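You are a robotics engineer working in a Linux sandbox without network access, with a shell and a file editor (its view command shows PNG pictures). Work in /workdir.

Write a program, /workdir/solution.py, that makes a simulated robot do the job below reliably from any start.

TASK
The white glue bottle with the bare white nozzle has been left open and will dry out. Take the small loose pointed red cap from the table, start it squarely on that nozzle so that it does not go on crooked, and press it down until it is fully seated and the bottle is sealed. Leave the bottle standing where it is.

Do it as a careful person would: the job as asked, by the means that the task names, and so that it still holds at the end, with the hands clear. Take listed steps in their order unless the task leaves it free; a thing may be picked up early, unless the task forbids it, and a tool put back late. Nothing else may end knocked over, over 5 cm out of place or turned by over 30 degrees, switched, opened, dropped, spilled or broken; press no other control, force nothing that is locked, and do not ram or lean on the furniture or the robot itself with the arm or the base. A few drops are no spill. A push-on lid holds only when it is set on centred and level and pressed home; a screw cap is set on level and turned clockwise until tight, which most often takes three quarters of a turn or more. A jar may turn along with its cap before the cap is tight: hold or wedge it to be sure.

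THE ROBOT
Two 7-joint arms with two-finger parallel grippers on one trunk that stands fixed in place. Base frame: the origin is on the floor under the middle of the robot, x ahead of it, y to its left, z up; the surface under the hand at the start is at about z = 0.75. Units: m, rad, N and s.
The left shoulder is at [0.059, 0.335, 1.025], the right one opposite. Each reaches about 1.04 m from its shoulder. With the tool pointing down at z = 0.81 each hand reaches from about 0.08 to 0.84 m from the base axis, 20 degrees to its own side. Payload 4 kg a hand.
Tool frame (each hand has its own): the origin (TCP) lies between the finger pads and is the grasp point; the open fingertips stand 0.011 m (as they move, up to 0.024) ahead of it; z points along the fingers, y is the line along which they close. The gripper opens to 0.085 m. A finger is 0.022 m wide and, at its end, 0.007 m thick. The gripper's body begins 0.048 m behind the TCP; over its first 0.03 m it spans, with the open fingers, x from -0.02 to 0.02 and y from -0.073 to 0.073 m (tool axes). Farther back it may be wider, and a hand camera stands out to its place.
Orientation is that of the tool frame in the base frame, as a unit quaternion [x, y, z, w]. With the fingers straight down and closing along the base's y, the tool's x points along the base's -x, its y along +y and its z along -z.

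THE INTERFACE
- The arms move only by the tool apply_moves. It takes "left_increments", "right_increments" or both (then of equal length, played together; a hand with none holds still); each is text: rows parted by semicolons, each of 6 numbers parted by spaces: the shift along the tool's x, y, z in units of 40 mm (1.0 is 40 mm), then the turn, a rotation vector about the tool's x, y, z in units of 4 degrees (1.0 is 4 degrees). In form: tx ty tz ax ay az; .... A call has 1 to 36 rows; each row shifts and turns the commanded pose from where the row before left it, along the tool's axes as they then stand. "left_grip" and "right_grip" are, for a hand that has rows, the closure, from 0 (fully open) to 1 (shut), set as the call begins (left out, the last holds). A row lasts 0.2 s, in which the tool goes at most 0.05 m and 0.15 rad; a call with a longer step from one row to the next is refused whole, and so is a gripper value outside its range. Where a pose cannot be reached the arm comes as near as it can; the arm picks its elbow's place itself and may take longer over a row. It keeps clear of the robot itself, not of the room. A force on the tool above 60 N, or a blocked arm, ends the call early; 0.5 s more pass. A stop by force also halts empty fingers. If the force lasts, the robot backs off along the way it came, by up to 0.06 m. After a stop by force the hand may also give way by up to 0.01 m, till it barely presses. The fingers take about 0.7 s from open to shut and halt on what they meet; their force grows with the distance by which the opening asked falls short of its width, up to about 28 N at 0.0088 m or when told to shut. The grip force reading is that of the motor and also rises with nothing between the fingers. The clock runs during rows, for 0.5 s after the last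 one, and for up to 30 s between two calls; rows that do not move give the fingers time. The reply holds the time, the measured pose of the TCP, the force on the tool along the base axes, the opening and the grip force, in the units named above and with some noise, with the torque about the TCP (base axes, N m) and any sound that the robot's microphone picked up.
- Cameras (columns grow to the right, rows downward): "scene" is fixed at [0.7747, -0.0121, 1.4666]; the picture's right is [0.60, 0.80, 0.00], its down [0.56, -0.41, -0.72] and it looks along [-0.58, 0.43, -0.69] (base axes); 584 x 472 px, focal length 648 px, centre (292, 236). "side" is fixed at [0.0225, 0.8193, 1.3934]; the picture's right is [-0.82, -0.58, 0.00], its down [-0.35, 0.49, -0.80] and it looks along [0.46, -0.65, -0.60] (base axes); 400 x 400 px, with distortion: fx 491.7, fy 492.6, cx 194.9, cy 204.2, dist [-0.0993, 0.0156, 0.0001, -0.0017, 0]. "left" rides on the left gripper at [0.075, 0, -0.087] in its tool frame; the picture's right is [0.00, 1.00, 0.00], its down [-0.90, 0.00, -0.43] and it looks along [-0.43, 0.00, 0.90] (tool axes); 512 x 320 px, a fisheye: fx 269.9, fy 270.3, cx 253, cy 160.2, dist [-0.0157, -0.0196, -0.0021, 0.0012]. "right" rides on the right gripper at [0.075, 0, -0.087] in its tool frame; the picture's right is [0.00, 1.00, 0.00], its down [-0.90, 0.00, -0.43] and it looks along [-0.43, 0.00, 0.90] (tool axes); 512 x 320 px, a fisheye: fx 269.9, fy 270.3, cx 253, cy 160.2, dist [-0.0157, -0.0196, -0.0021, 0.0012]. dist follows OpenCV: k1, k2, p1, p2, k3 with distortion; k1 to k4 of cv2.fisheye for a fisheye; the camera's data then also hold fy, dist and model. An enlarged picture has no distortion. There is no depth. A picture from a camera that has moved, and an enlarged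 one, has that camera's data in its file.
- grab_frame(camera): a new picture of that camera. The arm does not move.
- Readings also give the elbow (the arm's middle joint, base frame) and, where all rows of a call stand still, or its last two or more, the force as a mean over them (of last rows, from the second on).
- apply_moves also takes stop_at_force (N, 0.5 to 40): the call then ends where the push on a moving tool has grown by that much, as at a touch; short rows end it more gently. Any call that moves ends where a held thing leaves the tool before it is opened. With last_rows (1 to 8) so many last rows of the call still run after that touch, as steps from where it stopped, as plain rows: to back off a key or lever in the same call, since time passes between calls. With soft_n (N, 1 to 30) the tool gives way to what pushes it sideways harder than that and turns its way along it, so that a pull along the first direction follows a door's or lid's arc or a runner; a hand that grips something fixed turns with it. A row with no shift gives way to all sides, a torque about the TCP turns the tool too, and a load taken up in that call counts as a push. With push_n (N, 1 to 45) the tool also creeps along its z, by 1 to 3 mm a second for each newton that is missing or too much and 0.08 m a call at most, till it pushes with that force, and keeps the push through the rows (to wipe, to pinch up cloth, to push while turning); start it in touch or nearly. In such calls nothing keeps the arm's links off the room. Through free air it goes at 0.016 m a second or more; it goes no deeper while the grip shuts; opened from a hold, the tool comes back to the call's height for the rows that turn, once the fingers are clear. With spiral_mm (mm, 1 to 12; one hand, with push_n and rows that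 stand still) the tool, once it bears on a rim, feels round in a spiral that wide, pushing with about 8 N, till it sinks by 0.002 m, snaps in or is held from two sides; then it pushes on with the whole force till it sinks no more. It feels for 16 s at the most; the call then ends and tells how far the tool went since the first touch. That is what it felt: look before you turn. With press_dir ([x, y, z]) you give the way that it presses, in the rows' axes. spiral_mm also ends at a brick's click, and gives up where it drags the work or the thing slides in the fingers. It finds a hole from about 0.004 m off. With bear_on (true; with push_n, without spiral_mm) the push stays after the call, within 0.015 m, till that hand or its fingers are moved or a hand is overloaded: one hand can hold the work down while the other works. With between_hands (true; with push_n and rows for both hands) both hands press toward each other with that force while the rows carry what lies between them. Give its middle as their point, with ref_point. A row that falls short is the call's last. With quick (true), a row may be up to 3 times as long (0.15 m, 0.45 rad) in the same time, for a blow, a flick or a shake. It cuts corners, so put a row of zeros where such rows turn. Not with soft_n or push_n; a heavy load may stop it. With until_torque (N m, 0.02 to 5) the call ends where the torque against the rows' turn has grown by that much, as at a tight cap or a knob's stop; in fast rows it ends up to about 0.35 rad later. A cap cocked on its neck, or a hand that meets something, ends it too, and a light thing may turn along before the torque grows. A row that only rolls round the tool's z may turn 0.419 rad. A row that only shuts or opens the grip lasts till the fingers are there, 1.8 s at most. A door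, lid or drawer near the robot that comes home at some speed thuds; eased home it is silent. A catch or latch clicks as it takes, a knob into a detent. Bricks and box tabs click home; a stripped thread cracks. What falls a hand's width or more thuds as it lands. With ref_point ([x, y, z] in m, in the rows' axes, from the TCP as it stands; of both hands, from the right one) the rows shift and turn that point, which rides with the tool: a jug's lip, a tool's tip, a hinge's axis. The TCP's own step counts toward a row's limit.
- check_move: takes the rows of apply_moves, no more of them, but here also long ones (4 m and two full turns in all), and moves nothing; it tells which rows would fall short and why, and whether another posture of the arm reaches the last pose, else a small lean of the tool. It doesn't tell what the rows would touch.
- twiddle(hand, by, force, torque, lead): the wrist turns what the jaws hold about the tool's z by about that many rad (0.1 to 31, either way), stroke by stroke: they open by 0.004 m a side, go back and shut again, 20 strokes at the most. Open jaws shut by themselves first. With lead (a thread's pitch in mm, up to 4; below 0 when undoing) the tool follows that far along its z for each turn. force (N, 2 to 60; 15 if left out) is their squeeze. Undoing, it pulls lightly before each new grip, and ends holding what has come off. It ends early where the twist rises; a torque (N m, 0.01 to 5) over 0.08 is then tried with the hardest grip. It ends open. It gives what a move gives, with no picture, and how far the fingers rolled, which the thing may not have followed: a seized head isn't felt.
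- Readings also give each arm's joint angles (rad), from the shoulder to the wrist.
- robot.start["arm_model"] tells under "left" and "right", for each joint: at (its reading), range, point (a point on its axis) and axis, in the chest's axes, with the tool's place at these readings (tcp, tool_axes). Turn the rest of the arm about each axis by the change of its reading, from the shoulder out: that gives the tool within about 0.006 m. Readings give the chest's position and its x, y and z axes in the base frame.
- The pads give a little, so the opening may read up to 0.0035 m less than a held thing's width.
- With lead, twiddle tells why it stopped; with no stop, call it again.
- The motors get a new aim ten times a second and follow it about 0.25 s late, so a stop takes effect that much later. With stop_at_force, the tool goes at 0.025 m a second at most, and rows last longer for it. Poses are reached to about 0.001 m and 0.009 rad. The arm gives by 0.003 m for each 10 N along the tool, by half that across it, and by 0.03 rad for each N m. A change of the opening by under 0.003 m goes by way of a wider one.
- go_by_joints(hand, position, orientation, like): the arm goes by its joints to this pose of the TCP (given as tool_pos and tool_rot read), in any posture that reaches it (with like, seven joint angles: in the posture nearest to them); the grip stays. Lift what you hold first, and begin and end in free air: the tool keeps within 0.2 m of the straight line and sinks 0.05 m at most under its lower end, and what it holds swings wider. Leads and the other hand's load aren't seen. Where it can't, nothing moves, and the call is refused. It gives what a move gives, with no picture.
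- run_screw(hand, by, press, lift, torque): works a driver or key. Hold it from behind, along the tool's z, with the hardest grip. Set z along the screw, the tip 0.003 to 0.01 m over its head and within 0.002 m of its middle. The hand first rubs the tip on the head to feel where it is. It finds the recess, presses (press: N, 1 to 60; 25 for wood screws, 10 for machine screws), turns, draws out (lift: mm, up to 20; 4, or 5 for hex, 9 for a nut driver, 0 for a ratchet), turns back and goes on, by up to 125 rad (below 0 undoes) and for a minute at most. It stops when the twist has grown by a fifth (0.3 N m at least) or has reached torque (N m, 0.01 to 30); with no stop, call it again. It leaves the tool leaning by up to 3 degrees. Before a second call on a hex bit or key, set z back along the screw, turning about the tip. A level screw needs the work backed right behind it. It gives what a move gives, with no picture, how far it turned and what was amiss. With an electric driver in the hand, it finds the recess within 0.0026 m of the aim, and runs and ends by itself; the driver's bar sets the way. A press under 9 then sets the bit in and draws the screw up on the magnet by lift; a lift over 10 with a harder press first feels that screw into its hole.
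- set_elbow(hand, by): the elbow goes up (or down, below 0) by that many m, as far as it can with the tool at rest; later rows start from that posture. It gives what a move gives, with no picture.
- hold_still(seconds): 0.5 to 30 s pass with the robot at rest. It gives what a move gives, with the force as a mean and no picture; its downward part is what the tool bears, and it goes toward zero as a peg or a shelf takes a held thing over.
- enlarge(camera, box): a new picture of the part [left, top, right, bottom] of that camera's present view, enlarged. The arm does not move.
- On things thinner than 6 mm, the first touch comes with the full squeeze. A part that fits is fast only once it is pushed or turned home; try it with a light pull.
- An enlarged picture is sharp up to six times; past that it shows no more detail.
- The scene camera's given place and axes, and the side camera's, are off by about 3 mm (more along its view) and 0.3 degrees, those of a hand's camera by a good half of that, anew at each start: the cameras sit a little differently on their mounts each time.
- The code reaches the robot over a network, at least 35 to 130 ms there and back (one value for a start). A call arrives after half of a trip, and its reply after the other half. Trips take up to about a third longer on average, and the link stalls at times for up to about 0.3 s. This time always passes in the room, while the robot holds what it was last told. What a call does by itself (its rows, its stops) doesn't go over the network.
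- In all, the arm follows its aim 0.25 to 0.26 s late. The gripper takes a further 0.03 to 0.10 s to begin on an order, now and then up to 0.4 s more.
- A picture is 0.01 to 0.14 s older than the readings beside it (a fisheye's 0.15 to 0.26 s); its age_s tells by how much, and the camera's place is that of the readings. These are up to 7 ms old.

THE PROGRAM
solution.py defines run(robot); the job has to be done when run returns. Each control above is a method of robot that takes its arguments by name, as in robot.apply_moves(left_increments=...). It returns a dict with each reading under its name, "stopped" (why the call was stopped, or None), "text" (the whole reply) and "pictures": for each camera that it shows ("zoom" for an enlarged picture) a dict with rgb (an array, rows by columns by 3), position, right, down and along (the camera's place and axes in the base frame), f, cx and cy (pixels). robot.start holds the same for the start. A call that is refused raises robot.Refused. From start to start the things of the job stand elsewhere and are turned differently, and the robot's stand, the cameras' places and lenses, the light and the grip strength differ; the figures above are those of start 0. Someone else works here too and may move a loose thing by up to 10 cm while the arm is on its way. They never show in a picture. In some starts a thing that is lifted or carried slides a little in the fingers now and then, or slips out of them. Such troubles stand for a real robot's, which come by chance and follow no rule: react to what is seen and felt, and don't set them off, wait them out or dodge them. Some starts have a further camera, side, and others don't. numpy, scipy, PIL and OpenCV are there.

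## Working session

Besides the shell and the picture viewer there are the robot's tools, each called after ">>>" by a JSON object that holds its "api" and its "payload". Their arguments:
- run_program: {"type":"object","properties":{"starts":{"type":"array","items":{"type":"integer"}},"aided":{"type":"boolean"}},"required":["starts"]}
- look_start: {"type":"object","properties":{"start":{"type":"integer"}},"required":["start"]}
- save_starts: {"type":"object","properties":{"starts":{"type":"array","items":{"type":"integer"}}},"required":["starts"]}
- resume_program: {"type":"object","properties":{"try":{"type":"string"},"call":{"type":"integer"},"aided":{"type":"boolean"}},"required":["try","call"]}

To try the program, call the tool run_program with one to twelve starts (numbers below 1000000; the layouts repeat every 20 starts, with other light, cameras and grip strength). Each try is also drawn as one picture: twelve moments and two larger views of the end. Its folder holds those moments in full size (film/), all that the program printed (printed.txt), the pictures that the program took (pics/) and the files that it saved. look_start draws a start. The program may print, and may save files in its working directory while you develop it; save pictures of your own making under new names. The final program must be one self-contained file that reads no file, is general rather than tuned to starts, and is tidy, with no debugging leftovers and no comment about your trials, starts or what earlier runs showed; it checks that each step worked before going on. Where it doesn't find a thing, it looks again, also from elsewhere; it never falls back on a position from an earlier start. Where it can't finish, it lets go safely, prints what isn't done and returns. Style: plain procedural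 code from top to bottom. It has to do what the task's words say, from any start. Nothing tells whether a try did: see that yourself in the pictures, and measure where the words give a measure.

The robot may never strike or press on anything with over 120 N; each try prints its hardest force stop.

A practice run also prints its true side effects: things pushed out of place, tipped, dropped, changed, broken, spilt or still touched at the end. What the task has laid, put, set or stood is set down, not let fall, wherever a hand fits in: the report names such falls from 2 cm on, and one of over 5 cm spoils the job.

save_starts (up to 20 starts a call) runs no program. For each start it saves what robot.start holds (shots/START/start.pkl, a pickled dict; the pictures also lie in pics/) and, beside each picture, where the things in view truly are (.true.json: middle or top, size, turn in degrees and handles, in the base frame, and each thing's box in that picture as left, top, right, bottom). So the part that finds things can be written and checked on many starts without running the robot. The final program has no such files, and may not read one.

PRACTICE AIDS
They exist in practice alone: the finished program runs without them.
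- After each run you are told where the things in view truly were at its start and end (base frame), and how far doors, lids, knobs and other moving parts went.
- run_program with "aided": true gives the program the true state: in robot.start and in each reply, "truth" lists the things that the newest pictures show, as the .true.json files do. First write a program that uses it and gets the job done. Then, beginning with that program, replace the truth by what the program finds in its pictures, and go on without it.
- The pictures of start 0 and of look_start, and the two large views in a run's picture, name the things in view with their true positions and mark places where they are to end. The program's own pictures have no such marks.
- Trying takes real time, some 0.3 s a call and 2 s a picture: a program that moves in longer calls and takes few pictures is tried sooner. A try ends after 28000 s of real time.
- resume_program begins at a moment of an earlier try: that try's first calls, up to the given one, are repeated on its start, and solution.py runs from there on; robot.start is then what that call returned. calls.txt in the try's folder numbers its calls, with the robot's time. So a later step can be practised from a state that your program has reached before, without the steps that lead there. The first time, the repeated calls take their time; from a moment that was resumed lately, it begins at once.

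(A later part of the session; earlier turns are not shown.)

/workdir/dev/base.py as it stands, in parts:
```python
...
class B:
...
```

View /tmp/a.png

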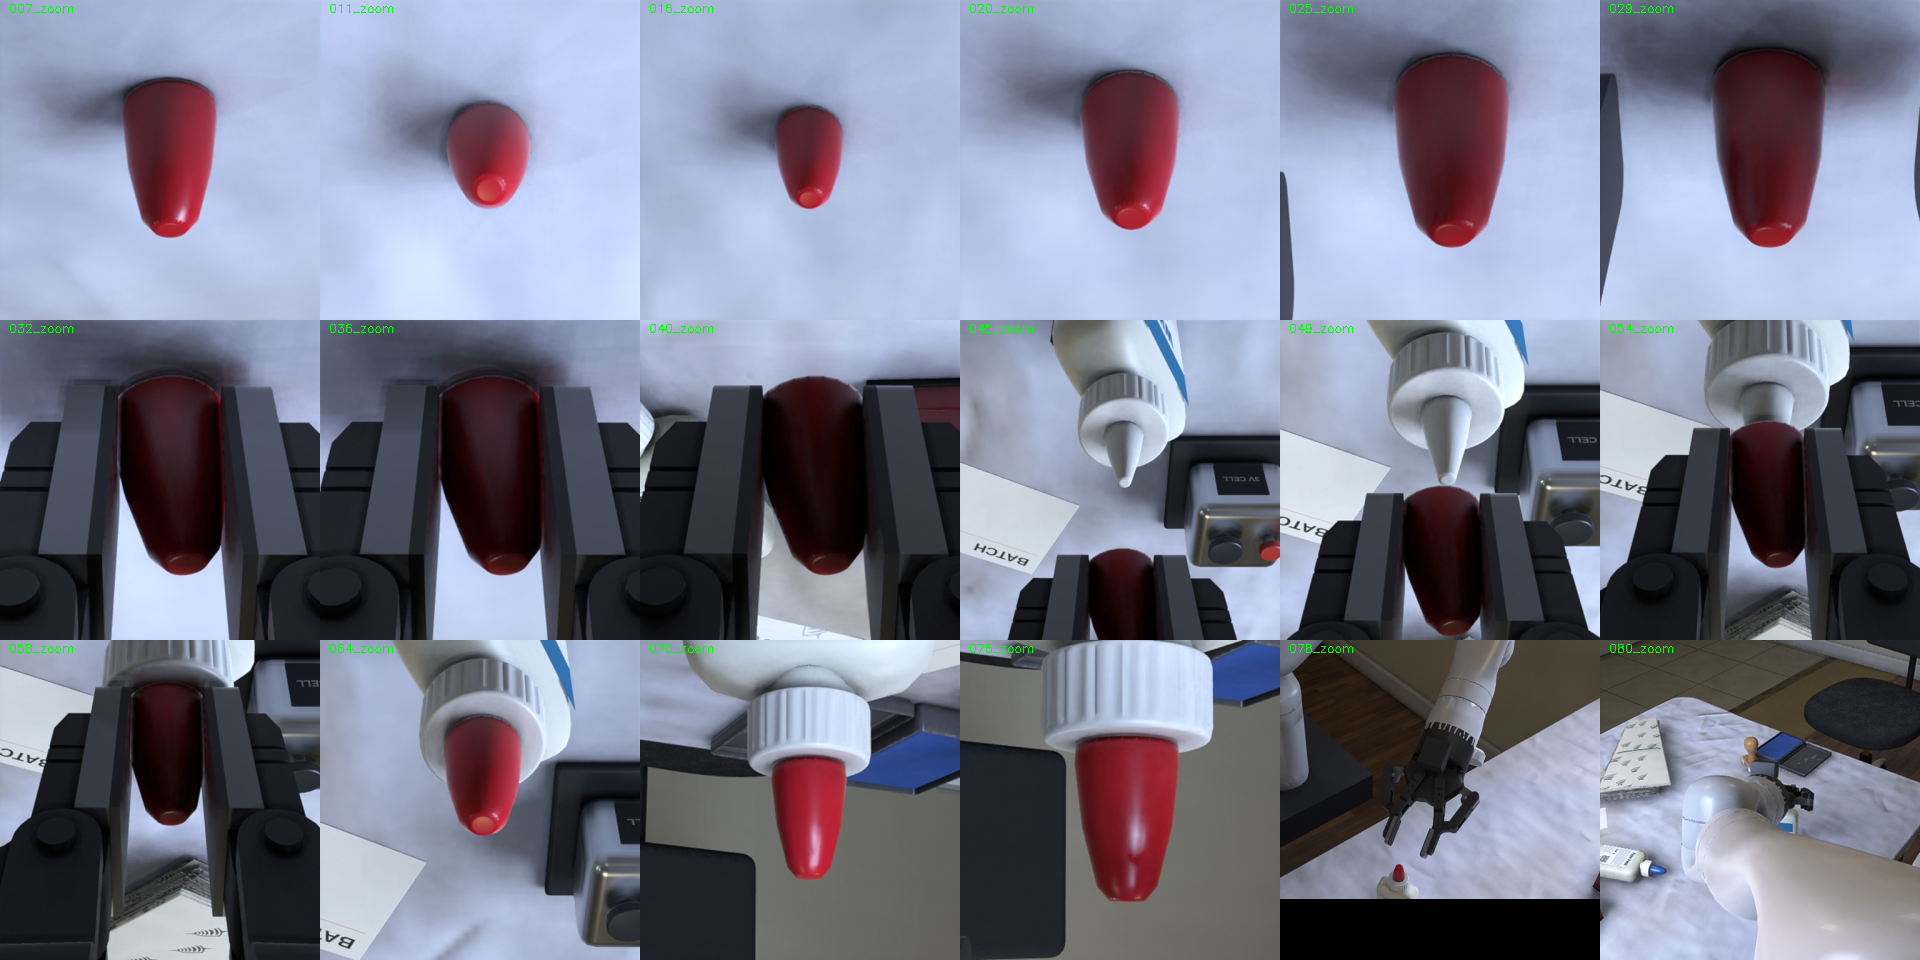

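```bash
cd /workdir; cat > /tmp/t.py <<'E'
import pickle,numpy as np,cv2
D=pickle.load(open('runs/005_start0/data.pkl','rb'))
def red(rgb):
    a=cv2.GaussianBlur(rgb.astype(np.float32),(0,0),1.0)
    r,g,b=a[...,0],a[...,1],a[...,2]
    return (r-np.maximum(g,0.8*b))/(r+np.maximum(g,0.8*b)+12)
ims=[]
for i in (4,6,8,10):
    z=D[i][1]; F=red(z['rgb'])
    ims.append(np.vstack([(255*(z['rgb'][...,::-1]/255)**.5).astype(np.uint8),cv2.applyColorMap(np.clip((F+.1)*300,0,255).astype(np.uint8),cv2.COLORMAP_TURBO)]))
cv2.imwrite('/tmp/a.png',np.hstack(ims))
z=D[15][1];print(D[15][0]); F=red(z['rgb'])
c=np.array([0.4428,0.2922]); 
def toplane(z,u,v,c):
    d=z['along']+z['right']*(u-z['cx'])/z['f']+z['down']*(v-z['cy'])/z['f']
    n=np.r_[c-z['position'][:2],0];n/=np.linalg.norm(n)
    t=(np.r_[c,0]-z['position'])@n/(d@n); P=z['position']+t*d
    return (P[:2]-c)@np.array([-n[1],n[0]])*1000,P[2]*1000
for v in range(150,425,8):
    u=np.where(F[v]>0.25)[0]
    if len(u):
        a=toplane(z,u[0]-.5,v,c);b=toplane(z,u[-1]+.5,v,c);print(v,round(abs(a[0]-b[0])/2,2),round(a[1],2))
print(D[8][1]['rgb'][200,170:380:8].tolist())
E
python3 /tmp/t.py; python3 - <<'E'
import pickle,numpy as np,cv2
D=pickle.load(open('/workdir/runs/004_start0/data.pkl','rb'))
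c=np.array([0.443,0.293]); out=[]
for i,half,z0,z1,s in ((2,25,835,885,12),(1,40,740,890,4),(3,40,740,890,4),(11,40,740,890,4)):
    z=D[i][1]; n=np.r_[c-z['position'][:2],0];n/=np.linalg.norm(n); e=np.array([-n[1],n[0],0])
    a,h=np.meshgrid(np.arange(-half,half,1/s),np.arange(z1,z0,-1/s))
    P=np.r_[c,0]+a[...,None]*e/1000+h[...,None]*np.array([0,0,.001])-z['position']
    u=z['cx']+z['f']*(P@z['right'])/(P@z['along']);v=z['cy']+z['f']*(P@z['down'])/(P@z['along'])
    im=cv2.remap(z['rgb'][...,::-1].copy(),u.astype('f4'),v.astype('f4'),1)
    st=5 if s>4 else 10
    for hh in range(z0,z1,st): cv2.line(im,(0,(z1-hh)*s),(30,(z1-hh)*s),(0,255,0)); cv2.putText(im,str(hh),(0,(z1-hh)*s-2),0,.35,(0,255,0))
    out.append(im)
cv2.imwrite('/tmp/b.png',np.hstack(out))
E
```

```text
seated
158 5.61 858.33
166 7.36 859.13
174 7.9 859.94
182 8.1 860.75
190 8.2 861.56
198 8.19 862.36
206 8.09 863.17
214 8.04 863.98
222 7.98 864.78
230 7.88 865.59
238 7.78 866.39
246 7.67 867.2
254 7.57 868.0
262 7.47 868.8
270 7.37 869.61
278 7.31 870.41
286 7.21 871.21
294 7.11 872.01
302 6.96 872.81
310 6.71 873.6
318 6.5 874.4
326 6.3 875.2
334 6.1 876.0
342 5.9 876.79
350 5.75 877.59
358 5.5 878.38
366 5.35 879.18
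374 5.15 879.97
382 4.95 880.76
390 4.75 881.56
398 4.3 882.35
406 3.61 883.14
414 2.96 883.93
[[26, 28, 34], [26, 28, 33], [29, 27, 30], [15, 9, 11], [1, 1, 1], [7, 1, 1], [7, 1, 1], [9, 0, 0], [14, 1, 1], [26, 5, 6], [32, 10, 13], [34, 9, 11], [35, 12, 14], [33, 7, 9], [29, 3, 3], [30, 5, 4], [30, 7, 5], [29, 6, 5], [25, 4, 3], [19, 2, 1], [15, 1, 2], [12, 1, 1], [7, 2, 1], [1, 0, 0], [20, 15, 18], [24, 22, 26], [26, 28, 34]]
```

View /tmp/a.png

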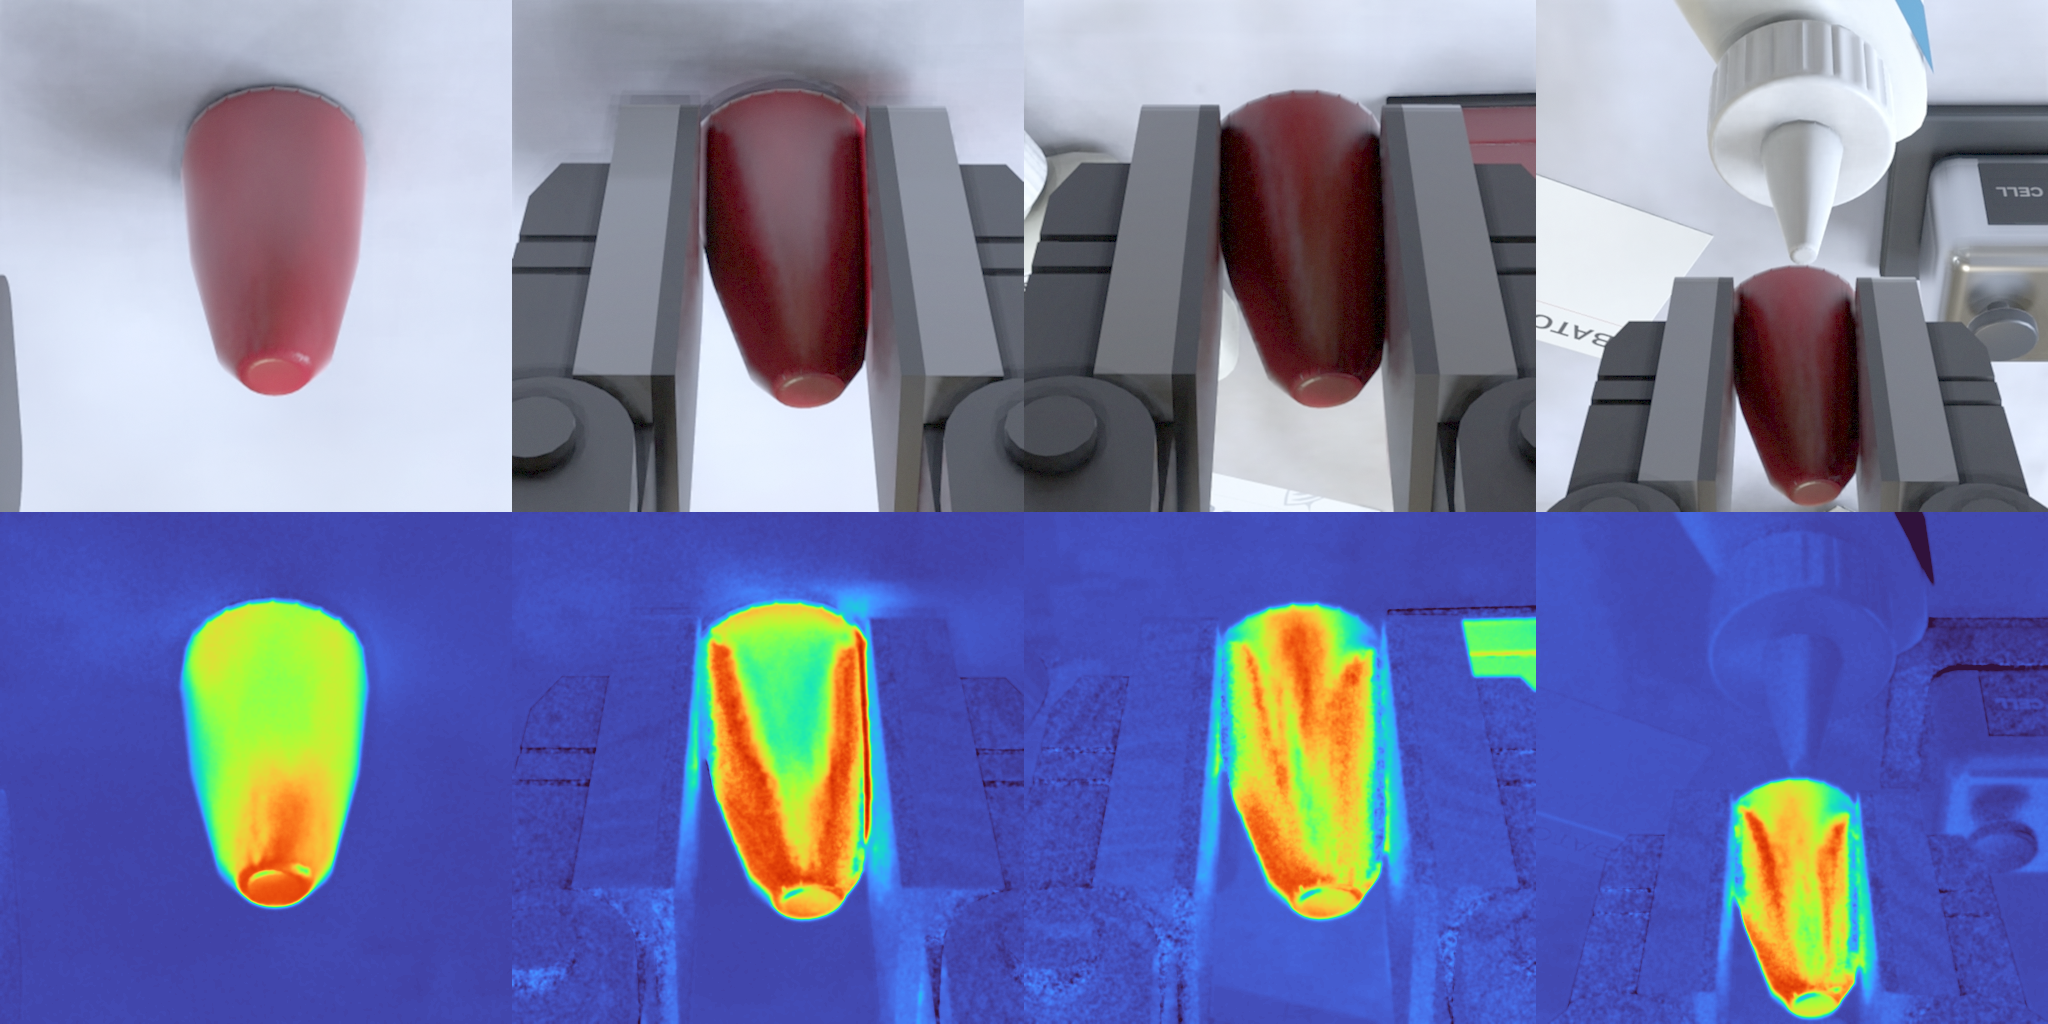

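View /tmp/b.png

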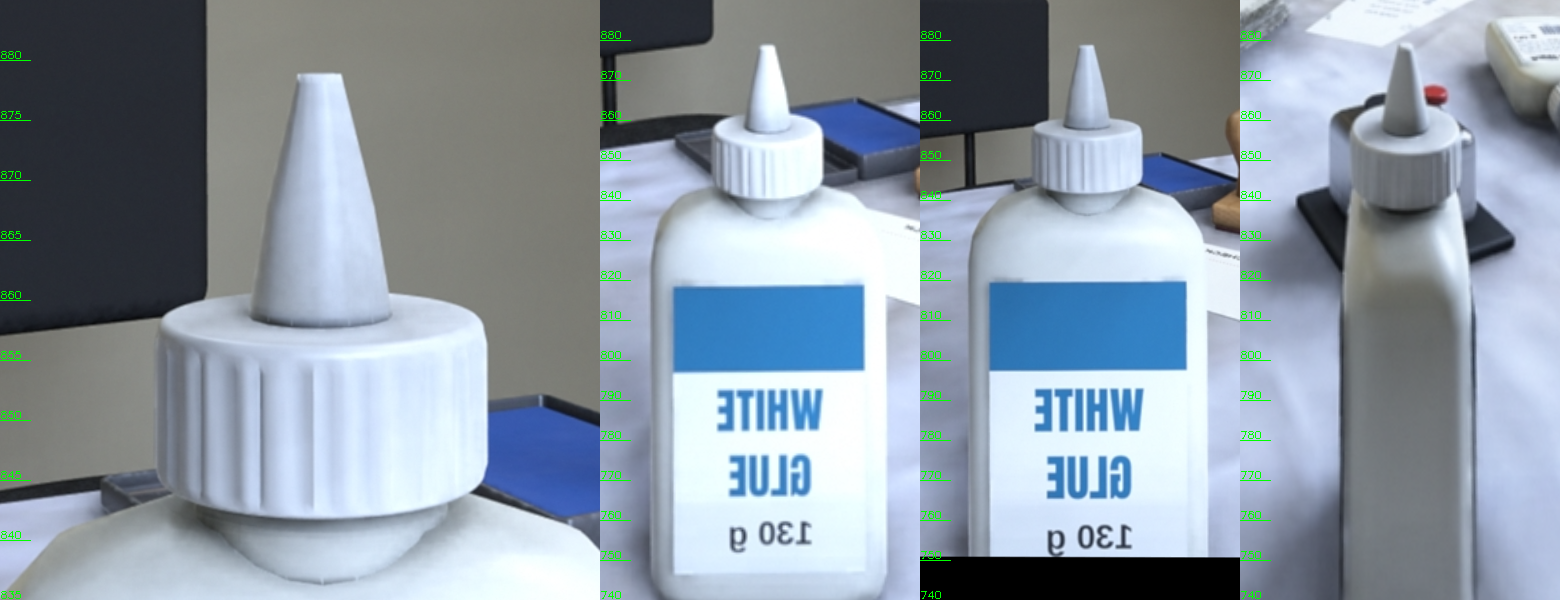

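```bash
cd /workdir; cat > dev/vis.py <<'E'
import cv2
import numpy as np
from scipy.ndimage import map_coordinates, maximum_filter
from scipy.optimize import least_squares
from scipy.spatial.transform import Rotation as Rot

UP = np.array([0.0, 0.0, 1.0])
TABLE_Z = 0.75

# Shapes in mm. Round parts: (radius, height). Body: (half width, half depth, corner radius, height).
CAP_PROFILE = [(8.2, 0.0), (8.3, 2.5), (7.05, 13.5), (4.6, 23.0), (2.9, 25.0)]
NOZZLE_PROFILE = [(5.8, 108.7), (4.3, 118.0), (1.8, 129.0)]
COLLAR_PROFILE = [(13.7, 94.5), (13.7, 107.3), (12.8, 108.5)]
BODY_PROFILE = [(26.5, 13, 6, 0), (28.5, 15, 7, 3), (28.5, 15, 7, 76), (26.5, 14, 7, 84), (21, 11.5, 7, 90)]
LABEL = [(-22, 6), (22, 6), (22, 70), (-22, 70)]


def unit(v):
    return v / (np.linalg.norm(v, axis=-1, keepdims=True) + 1e-12)


def solid(profile):
    """Surface points (m) of a convex part given by its cross-sections."""
    angle = (np.arange(48) + 0.5) * np.pi / 24
    c, s = np.cos(angle), np.sin(angle)
    rings = []
    for section in profile:
        a, b, r, h = section if len(section) == 4 else (section[0],) * 3 + (section[1],)
        rings.append(np.c_[np.sign(c) * (a - r) + r * c, np.sign(s) * (b - r) + r * s, np.full(48, h)])
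    return np.vstack(rings) / 1000


CAP, NOZZLE, COLLAR, BODY = (solid(p) for p in (CAP_PROFILE, NOZZLE_PROFILE, COLLAR_PROFILE, BODY_PROFILE))


def project(cam, points):
    """Pixels of points given in the base frame."""
    d = np.asarray(points, float) - cam["position"]
    x, y, z = d @ cam["right"], d @ cam["down"], d @ cam["along"]
    if cam.get("model") == "fisheye":
        k = cam["dist"]
        r = np.hypot(x, y) + 1e-12
        t = np.minimum(np.arctan2(r, z), 1.5)
        scale = t * np.polyval([k[3], k[2], k[1], k[0], 1], t * t) / r
        a, b = x * scale, y * scale
    else:
        a, b = x / np.maximum(z, 1e-3), y / np.maximum(z, 1e-3)
        if cam.get("dist") is not None:
            k = cam["dist"]
            r2 = np.minimum(a * a + b * b, 1.0)
            scale = np.polyval([k[4], k[1], k[0], 1], r2)
            a, b = (a * scale + 2 * k[2] * a * b + k[3] * (r2 + 2 * a * a),
                    b * scale + 2 * k[3] * a * b + k[2] * (r2 + 2 * b * b))
    return np.stack([cam["cx"] + cam["f"] * a - 0.5, cam["cy"] + cam.get("fy", cam["f"]) * b - 0.5], -1)


def ray(cam, pixels):
    """Unit viewing directions of pixels, in the base frame."""
    xy = (np.reshape(pixels, (-1, 1, 2)) + 0.5 - [cam["cx"], cam["cy"]]) / [cam["f"], cam.get("fy", cam["f"])]
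    if cam.get("dist") is not None:
        undistort = cv2.fisheye.undistortPoints if cam.get("model") == "fisheye" else cv2.undistortPoints
        xy = undistort(xy, np.eye(3), np.asarray(cam["dist"], float))
    xy = xy.reshape(-1, 2)
    rays = unit(cam["along"] + xy[:, :1] * cam["right"] + xy[:, 1:] * cam["down"])
    return rays.reshape(np.shape(pixels)[:-1] + (3,))


def at_height(cam, pixels, z):
    d = ray(cam, pixels)
    return cam["position"] + d * ((z - cam["position"][2]) / np.minimum(d[..., 2:], -1e-3))


def in_picture(cam, pixels, margin=2):
    height, width = cam["rgb"].shape[:2]
    u, v = pixels[..., 0], pixels[..., 1]
    return (u >= margin) & (v >= margin) & (u < width - 1 - margin) & (v < height - 1 - margin)


def sample(image, pixels):
    return map_coordinates(image, [pixels[..., 1], pixels[..., 0]], order=1, mode="nearest")


def redness(rgb):
    r, g, b = np.moveaxis(cv2.GaussianBlur(rgb.astype(np.float32), (0, 0), 0.7), 2, 0)
    rest = np.maximum(g, 0.8 * b)
    return (r - rest) / (r + rest + 12)


def trace(points, pixels, count):
    """Evenly spaced points along a closed polygon, with their outward normals in the picture."""
    side = np.roll(pixels, -1, 0) - pixels
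    length = np.linalg.norm(side, axis=1) + 1e-9
    ends = np.cumsum(length)
    s = (np.arange(count) + 0.5) * ends[-1] / count
    i = np.searchsorted(ends, s)
    part = ((s - ends[i] + length[i]) / length[i])[:, None]
    normals = np.c_[side[i, 1], -side[i, 0]] / length[i, None]
    return points[i] + part * (np.roll(points, -1, 0)[i] - points[i]), normals


def outlines(cam, place, turn, parts):
    """Outline points (own frame) and normals of convex parts; an earlier part hides the later ones."""
    points, normals, covers = [], [], []
    for shape, count in parts:
        pixels = project(cam, place + turn.apply(shape))
        hull = cv2.convexHull(pixels.astype(np.float32), returnPoints=False)[:, 0]
        edge, normal = trace(shape[hull], pixels[hull], count)
        seen = project(cam, place + turn.apply(edge))
        free = np.ones(count, bool)
        for corners in covers:
            side = np.roll(corners, -1, 0) - corners
            offset = seen[:, None] - corners
            free &= (offset[..., 0] * side[:, 1] - offset[..., 1] * side[:, 0] > 0).any(1)
        covers.append(pixels[hull])
        points.append(edge[free])
        normals.append(normal[free])
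    return np.vstack(points), np.vstack(normals)


def edge_tensor(rgb, blur):
    """Edge direction (as a doubled angle), scaled so that faint and strong edges count nearly alike."""
    image = cv2.GaussianBlur(np.sqrt(rgb.astype(np.float32) * 255), (0, 0), 0.7)
    gx, gy = cv2.Sobel(image, -1, 1, 0) / 8, cv2.Sobel(image, -1, 0, 1) / 8
    xx, yy, xy = (gx * gx).mean(2), (gy * gy).mean(2), (gx * gy).mean(2)
    power = xx + yy
    scale = np.sqrt(power + 1e-3) * (np.sqrt(cv2.GaussianBlur(power, (0, 0), 2.5)) + 1.0)
    return [cv2.GaussianBlur(t / scale, (0, 0), blur) for t in (xx - yy, 2 * xy)]


def edge_score(cam, tensor, points, normals, shifts):
    """How well the picture's edges follow an outline (base frame), for each of several shifts of it."""
    pixels = np.rint(project(cam, points + shifts[:, None])).astype(int)
    seen = in_picture(cam, pixels)
    u, v = pixels[..., 0] * seen, pixels[..., 1] * seen
    nx, ny = normals.T
    match = tensor[0][v, u] * (nx * nx - ny * ny) + tensor[1][v, u] * 2 * nx * ny
    return (np.minimum(match, 0.8) * seen).mean(1)


def square(half, step):
    line = np.arange(-half, half + step / 2, step)
    x, y = np.meshgrid(line, line, indexing="ij")
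    return np.c_[x.ravel(), y.ravel(), np.zeros(x.size)]


def cap_edges(cam, pixels, normals, steps):
    """Strength of a red-inside, lighter-outside edge at steps along the normals."""
    if "red" not in cam:
        green = cv2.GaussianBlur(cam["rgb"][..., 1].astype(np.float32), (0, 0), 0.7)
        cam["red"] = np.clip(redness(cam["rgb"]), 0, 0.3) - 0.1 * np.sqrt(green)
    line = pixels[:, None] + steps[:, None] * normals[:, None]
    return sample(cam["red"], line - normals[:, None]) - sample(cam["red"], line + normals[:, None])


def any_edges(cam, pixels, normals, steps):
    """Strength of an edge of any kind at steps along the normals."""
    if "soft" not in cam:
        cam["soft"] = cv2.GaussianBlur(np.sqrt(cam["rgb"].astype(np.float32) / 255), (0, 0), 0.8)
    line = pixels[:, None] + steps[:, None] * normals[:, None]
    change = [sample(c, line - normals[:, None]) - sample(c, line + normals[:, None])
              for c in np.moveaxis(cam["soft"], 2, 0)]
    return 6 * np.linalg.norm(change, axis=0)


def fit_pose(views, parts, edges, place, turn, spread, reaches):
    """Pull the outlines of parts onto the edges in the views.

    spread tells how far the pose may stray (m along, then rad about, the base axes); reaches are the
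    search widths (m) of the rounds. Returns the pose and the share of the outline that lies on an edge.
    """
    spread = np.asarray(spread, float)
    x = np.zeros(6)

    def pose(x):
        return place + x[:3] * spread[:3], Rot.from_rotvec(x[3:] * spread[3:]) * turn

    def misses(x, found):
        p, r = pose(x)
        return np.concatenate([((project(cam, p + r.apply(points)) * normals).sum(1) - aim) * size
                               for cam, points, normals, aim, size, _ in found])

    for reach in reaches:
        p, r = pose(x)
        found = []
        for cam in views:
            size = np.linalg.norm(p + r.apply(parts[0][0].mean(0)) - cam["position"]) / cam["f"]
            points, normals = outlines(cam, p, r, parts)
            pixels = project(cam, p + r.apply(points))
            width = max(reach / size, 2.5)
            steps = np.arange(-width, width + 0.1, 0.25)
            strength = edges(cam, pixels, normals, steps)
            best = (strength * (1 - 0.5 * (steps / width) ** 2)).argmax(1)
            weight = np.clip(strength[np.arange(len(best)), best] / 0.12, 0, 1) * in_picture(cam, pixels)
            weight *= (best > 0) & (best < len(steps) - 1)
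            found.append((cam, points, normals, (pixels * normals).sum(1) + steps[best], size, weight))
        weight = np.concatenate([f[5] for f in found])
        noise = np.concatenate([np.full(len(f[5]), max(reach / 3, f[4])) for f in found])
        for _ in range(3):
            miss = misses(x, found) / noise
            slope = np.stack([(misses(x + 1e-3 * e, found) / noise - miss) * 1e3 for e in np.eye(6)], 1)
            trust = 0.3 * weight / (1 + miss ** 2)
            x = x - np.linalg.solve((slope.T * trust) @ slope + np.eye(6), (slope.T * trust) @ miss + x)
    return *pose(x), float((weight * (np.abs(misses(x, found)) < 1.5 * noise)).mean())
E
cat > /tmp/cal.py <<'E'
import sys,pickle;sys.path.insert(0,'dev')
import vis
from vis import *
D=pickle.load(open('runs/005_start0/data.pkl','rb'));E=pickle.load(open('runs/004_start0/data.pkl','rb'))
caps=[d[1] for d in D if d[0]=='cap']; bots=[d[1] for d in E if d[0]=='bottle']
I=Rot.identity()
def draw(cam,p,r,parts):
    im=(255*(cam['rgb'][...,::-1]/255)**.7).astype(np.uint8).copy(); pts,n=outlines(cam,p,r,parts)
    for u,m in zip(project(cam,p+r.apply(pts)),n): cv2.circle(im,tuple(np.rint(u).astype(int)),1,(0,255,0),-1)
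    return im
def calib(views,profs,edges,p0,mask):
    v0=np.concatenate([np.ravel(p) for p in profs]); v=v0.copy(); p=p0
    def parts(v):
        o=[];k=0
        for pr in profs: o.append((solid([tuple(a) for a in v[k:k+2*len(pr)].reshape(-1,2)]),120));k+=2*len(pr)
        return o
    p,r,q=fit_pose(views,parts(v),edges,p,I,[.01]*3+[1e-5]*3,[.003,.002,.001,.0005]);print(p,q)
    for it in range(3):
        obs=[]
        for cam in views:
            k=[]
            for j,(sh,_) in enumerate(parts(v)):
                pts,n=outlines(cam,p,I,parts(v)[:j+1]); n0=len(outlines(cam,p,I,parts(v)[:j])[0]) if j else 0
                pts,n=pts[n0:],n[n0:]; px=project(cam,p+pts); st=np.arange(-4,4.1,.25); s=edges(cam,px,n,st); b=s.argmax(1); ok=(s.max(1)>.1)&(b>0)&(b<len(st)-1)
                obs.append((cam,j,(px+st[b,None]*n)[ok]))
        def res(x):
            P=parts(x[3:]); o=[]
            for cam,j,e in obs:
                h=cv2.convexHull(project(cam,p0+x[:3]/1000+P[j][0]).astype('f4'))
                o+=[cv2.pointPolygonTest(h,tuple(map(float,a)),True) for a in e]
            return np.r_[o,(x[3:]-v0)*mask]
        x0=np.r_[(p-p0)*1000,v]
        def jac(x): f=res(x); return np.stack([(res(x+.02*e)-f)/.02 for e in np.eye(len(x))],1)
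        s=least_squares(res,x0,jac,loss='soft_l1',f_scale=.5,max_nfev=12); v=s.x[3:];p=p0+s.x[:3]/1000
        print(np.round(p,5),np.round(v,2).tolist(),np.median(abs(s.fun)))
    return p,parts(v)
p,P=calib(caps,[CAP_PROFILE],cap_edges,np.array([.39,.55,.75]),np.array([1,300,1,1,1,1,1,1,1,1.]))
ims=[draw(c,p,I,P) for c in caps[::2]]+[draw(caps[-1],p,I,P)]
for c in caps: print(fit_pose([c],P,cap_edges,p+.001,I,[.005]*3+[1e-5]*3,[.003,.002,.001,.0005])[0]*1000-p*1000)
m=np.ones(12);m[5]=300
p,P=calib(bots,[NOZZLE_PROFILE,COLLAR_PROFILE],any_edges,np.array([.443,.293,.75]),m)
for c in bots: print(fit_pose([c],P,any_edges,p+.0005,I,[.005]*3+[1e-5]*3,[.002,.001,.0005,.0005])[0]*1000-p*1000)
cv2.imwrite('/tmp/a.png',np.vstack([np.hstack(ims),np.hstack([draw(c,p,I,P) for c in bots[2:6]])]))
E
python3 /tmp/cal.py
```

```text
[0.39005593 0.55129638 0.75068986] 0.8187060952186584
[0.39    0.55129 0.75098] [8.26, -0.0, 8.21, 2.5, 7.0, 13.15, 4.62, 22.42, 2.67, 24.76] 1.015844823415072
[0.38998 0.55128 0.75109] [8.27, 0.0, 8.2, 2.52, 7.07, 12.41, 4.8, 21.83, 2.52, 24.76] 1.0088735089004581
[0.38997 0.5513  0.7511 ] [8.27, 0.0, 8.19, 2.51, 7.06, 12.45, 4.83, 21.71, 2.43, 24.82] 0.9205653278707027
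[-0.03654274  0.16410154  0.52520045]
[-0.18892402  0.14838287  0.50678991]
[ 0.44084243  0.01148483 -0.80445579]
[ 0.0073804   0.09688817 -0.05860128]
[-0.12984687 -0.14535778  0.29359927]
[-0.42208365 -0.31562915  0.36191822]
[0.44408383 0.29472428 0.75029558] 0.6275213956832886
[0.44407 0.29477 0.75011] [5.84, 108.84, 4.55, 117.32, 1.79, 129.0, 13.62, 94.61, 13.69, 107.4, 12.89, 108.79] 1.1742387882788268
[0.44405 0.2948  0.75   ] [5.84, 108.93, 4.49, 117.75, 1.74, 129.0, 13.57, 94.7, 13.75, 106.68, 13.24, 108.8] 1.1655373079954938
[0.44405 0.29485 0.74997] [5.83, 108.95, 4.45, 118.0, 1.67, 129.0, 13.48, 94.66, 13.78, 105.46, 13.36, 108.84] 1.1070715181898303
[ 5.68907679 -9.8635207  -3.08811694]
[ 4.01163112 -7.1743947  -1.08808823]
[ 2.60238115 -4.9201029  -2.1954971 ]
[ 2.10577314 -4.01521929 -3.28801112]
[ 0.26361048  0.26001876 -2.01785288]
[ 5.35717     2.89910512 -3.65817936]
[ 1.98156929  0.91573579 -3.09212595]
```

View /tmp/a.png

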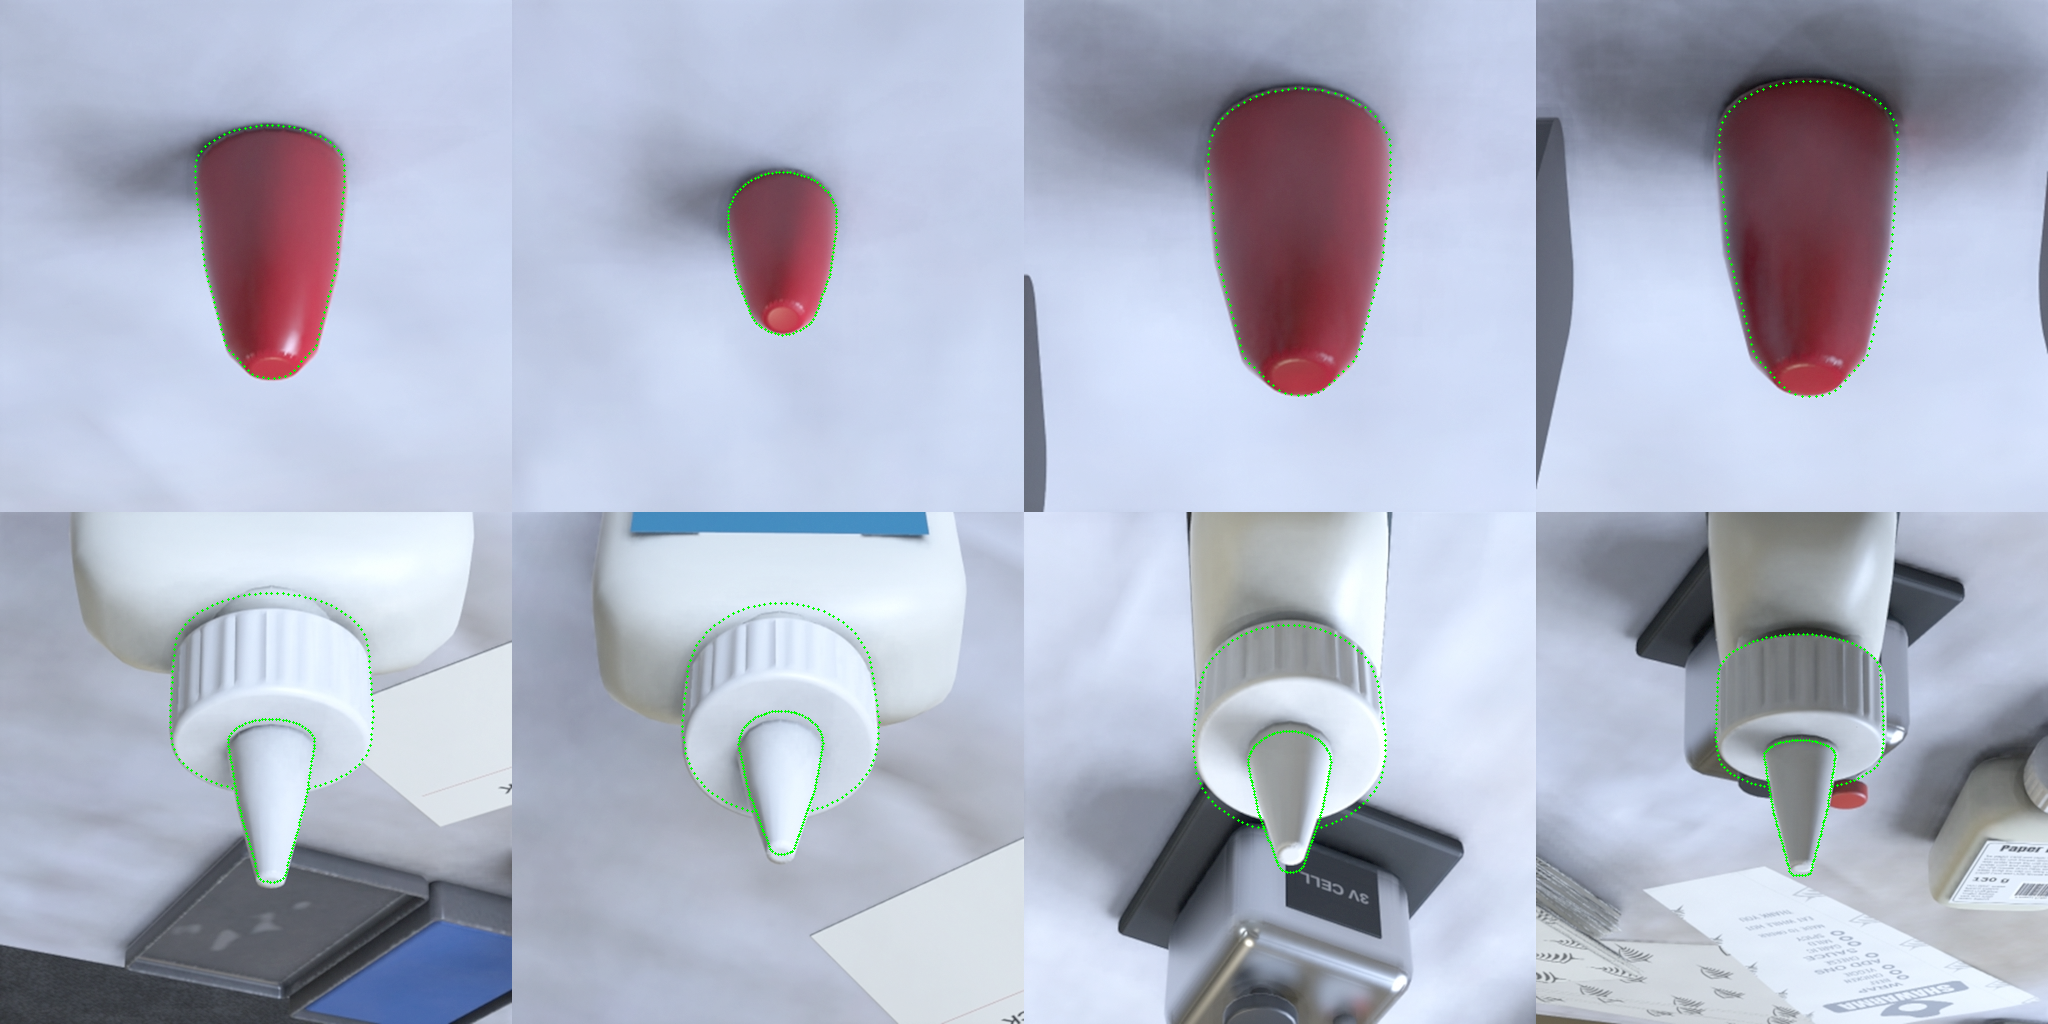

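```bash
cd /workdir; python3 - <<'E'
s=open('dev/vis.py').read()
s=s.replace('cam["red"] = np.clip(redness(cam["rgb"]), 0, 0.3) - 0.1 * np.sqrt(green)','cam["red"] = 0.5 * np.clip(redness(cam["rgb"]), 0, 0.2) - 0.03 * green ** 0.8')
open('dev/vis.py','w').write(s)
E
cat > /tmp/cal2.py <<'E'
exec(open('/tmp/cal.py').read().split('def calib')[0])
seat=[d[1] for d in D if d[0]=='seated']
profs=[CAP_PROFILE,NOZZLE_PROFILE,COLLAR_PROFILE]
v0=np.concatenate([np.ravel(p) for p in profs]); v=v0.copy()
def parts(v):
    o=[];k=0
    for pr in profs: o.append((solid([tuple(a) for a in v[k:k+2*len(pr)].reshape(-1,2)]),100));k+=2*len(pr)
    return o
def fix(cam,e):
    A=np.c_[cam['right'],cam['down'],cam['along']]; B=A@Rot.from_rotvec(e[3:]/1000).as_matrix()
    return {**cam,'position':cam['position']+A@e[:3]/1000,'right':B[:,0],'down':B[:,1],'along':B[:,2]}
P0=np.array([[.39,.55,.75],[.443,.293,.75],[.443,.292,.75],[.443,.292,.859]])
x=np.r_[np.zeros(16),v]
def pos(x):
    p=P0.copy(); p[0,:2]+=x[6:8]/1000; p[1,:2]+=x[8:10]/1000; p[2:,:2]+=x[10:12]/1000; p[3,2]+=x[12]/1000; p[:,2]+=x[13]/1000; return p
jobs=[(c,0,[0],cap_edges) for c in caps]+[(c,1,[1,2],any_edges) for c in bots]+[(c,3,[0],cap_edges) for c in seat]
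m=np.ones(len(v));m[1]=300
for it in range(4):
    obs=[];P=parts(x[16:])
    for cam,o,js,edges in jobs:
        c=fix(cam,x[:6]); pp=[P[j] for j in js]
        p,r,q=fit_pose([c],pp,edges,pos(x)[o],I,[.003]*3+[1e-5]*3,[.002,.001,.0005,.0005])
        if it==3: print(o,np.round((p-pos(x)[o])*1000,2),round(q,2))
        for k,j in enumerate(js):
            pts,n=outlines(c,p,I,pp[:k+1]); n0=len(outlines(c,p,I,pp[:k])[0]) if k else 0
            pts,n=pts[n0:],n[n0:]; px=project(c,p+pts); st=np.arange(-5,5.1,.25); s=edges(c,px,n,st); b=s.argmax(1); ok=(s.max(1)>.1)&(b>0)&(b<len(st)-1)&in_picture(c,px)
            obs.append((cam,o,j,(px+st[b,None]*n)[ok]))
    def res(x):
        P=parts(x[16:]); out=[];p=pos(x)
        for cam,o,j,e in obs:
            h=cv2.convexHull(project(fix(cam,x[:6]),p[o]+P[j][0]).astype('f4'))
            out+=[cv2.pointPolygonTest(h,tuple(map(float,a)),True) for a in e]
        return np.r_[out,x[:16]*.3,(x[16:]-v0)*m*.7]
    def jac(x): f=res(x); return np.stack([(res(x+.02*e)-f)/.02 for e in np.eye(len(x))],1)
    s=least_squares(res,x,jac,loss='soft_l1',f_scale=.5,max_nfev=25); x=s.x
    print(np.round(x[:14],2).tolist(),np.round(x[16:],2).tolist(),np.median(abs(s.fun)))
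P=parts(x[16:]);p=pos(x)
cv2.imwrite('/tmp/a.png',np.vstack([np.hstack([draw(fix(c,x[:6]),p[0],I,P[:1]) for c in caps[::2]]+[draw(fix(seat[2],x[:6]),p[3],I,P[:1])]),np.hstack([draw(fix(c,x[:6]),p[1],I,P[1:]) for c in bots[1:5]])]))
E
python3 /tmp/cal2.py
```

```text
[-1.03, -0.19, 1.25, -0.67, -2.43, -2.46, 0.06, -0.21, 0.4, -0.13, 0.23, -0.36, -0.08, 0.37] [8.06, 0.0, 8.25, 2.47, 7.15, 12.97, 4.83, 22.28, 2.8, 24.85, 5.88, 108.41, 4.34, 117.84, 1.71, 128.46, 13.34, 95.43, 13.69, 106.64, 13.11, 108.3] 0.8113668938091984
[-1.06, -0.7, 0.56, -3.04, -2.26, -4.19, -0.02, -0.2, 0.37, -0.21, 0.24, -0.39, -0.25, 0.35] [8.09, 0.0, 8.28, 2.22, 7.22, 12.66, 4.84, 22.3, 2.74, 24.93, 5.88, 108.21, 4.44, 117.42, 1.77, 128.33, 13.38, 95.25, 13.88, 104.7, 13.23, 108.09] 0.7368427441849272
[-1.09, -0.84, 0.39, -3.52, -2.13, -4.16, -0.05, -0.2, 0.36, -0.2, 0.25, -0.39, -0.32, 0.32] [8.1, 0.0, 8.29, 2.17, 7.23, 12.57, 4.85, 22.27, 2.7, 24.95, 5.89, 108.14, 4.44, 117.42, 1.76, 128.27, 13.4, 95.17, 13.89, 104.67, 13.24, 108.02] 0.7358986628244973
0 [-1.36  0.53  0.9 ] 0.97
0 [-0.38  0.03  0.67] 0.92
0 [ 1.38 -0.25 -1.58] 1.0
0 [-0.92  0.12  0.53] 0.94
0 [ 0.64  0.01 -0.4 ] 1.0
0 [ 0.36 -0.07 -0.25] 0.98
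1 [ 0.02 -0.07 -0.1 ] 0.89
1 [ 0.12  0.03 -0.04] 0.97
1 [-0.05 -0.02  0.13] 0.96
1 [ 0.27 -0.67 -0.89] 0.89
1 [-0.46 -0.24  0.58] 0.93
1 [-0.48 -0.16  0.41] 0.91
1 [-0.38 -0.14  0.36] 0.94
3 [ 0.47  0.01 -0.48] 0.87
3 [-0.35  1.43  0.2 ] 0.99
3 [-0.28  0.33  0.09] 0.97
[-1.08, -0.84, 0.41, -3.42, -2.15, -4.15, -0.06, -0.2, 0.36, -0.21, 0.25, -0.39, -0.33, 0.31] [8.08, 0.0, 8.29, 2.15, 7.22, 12.67, 4.85, 22.28, 2.72, 24.96, 5.9, 108.15, 4.43, 117.44, 1.77, 128.28, 13.41, 95.18, 13.9, 104.79, 13.23, 108.03] 0.73620425406784
```

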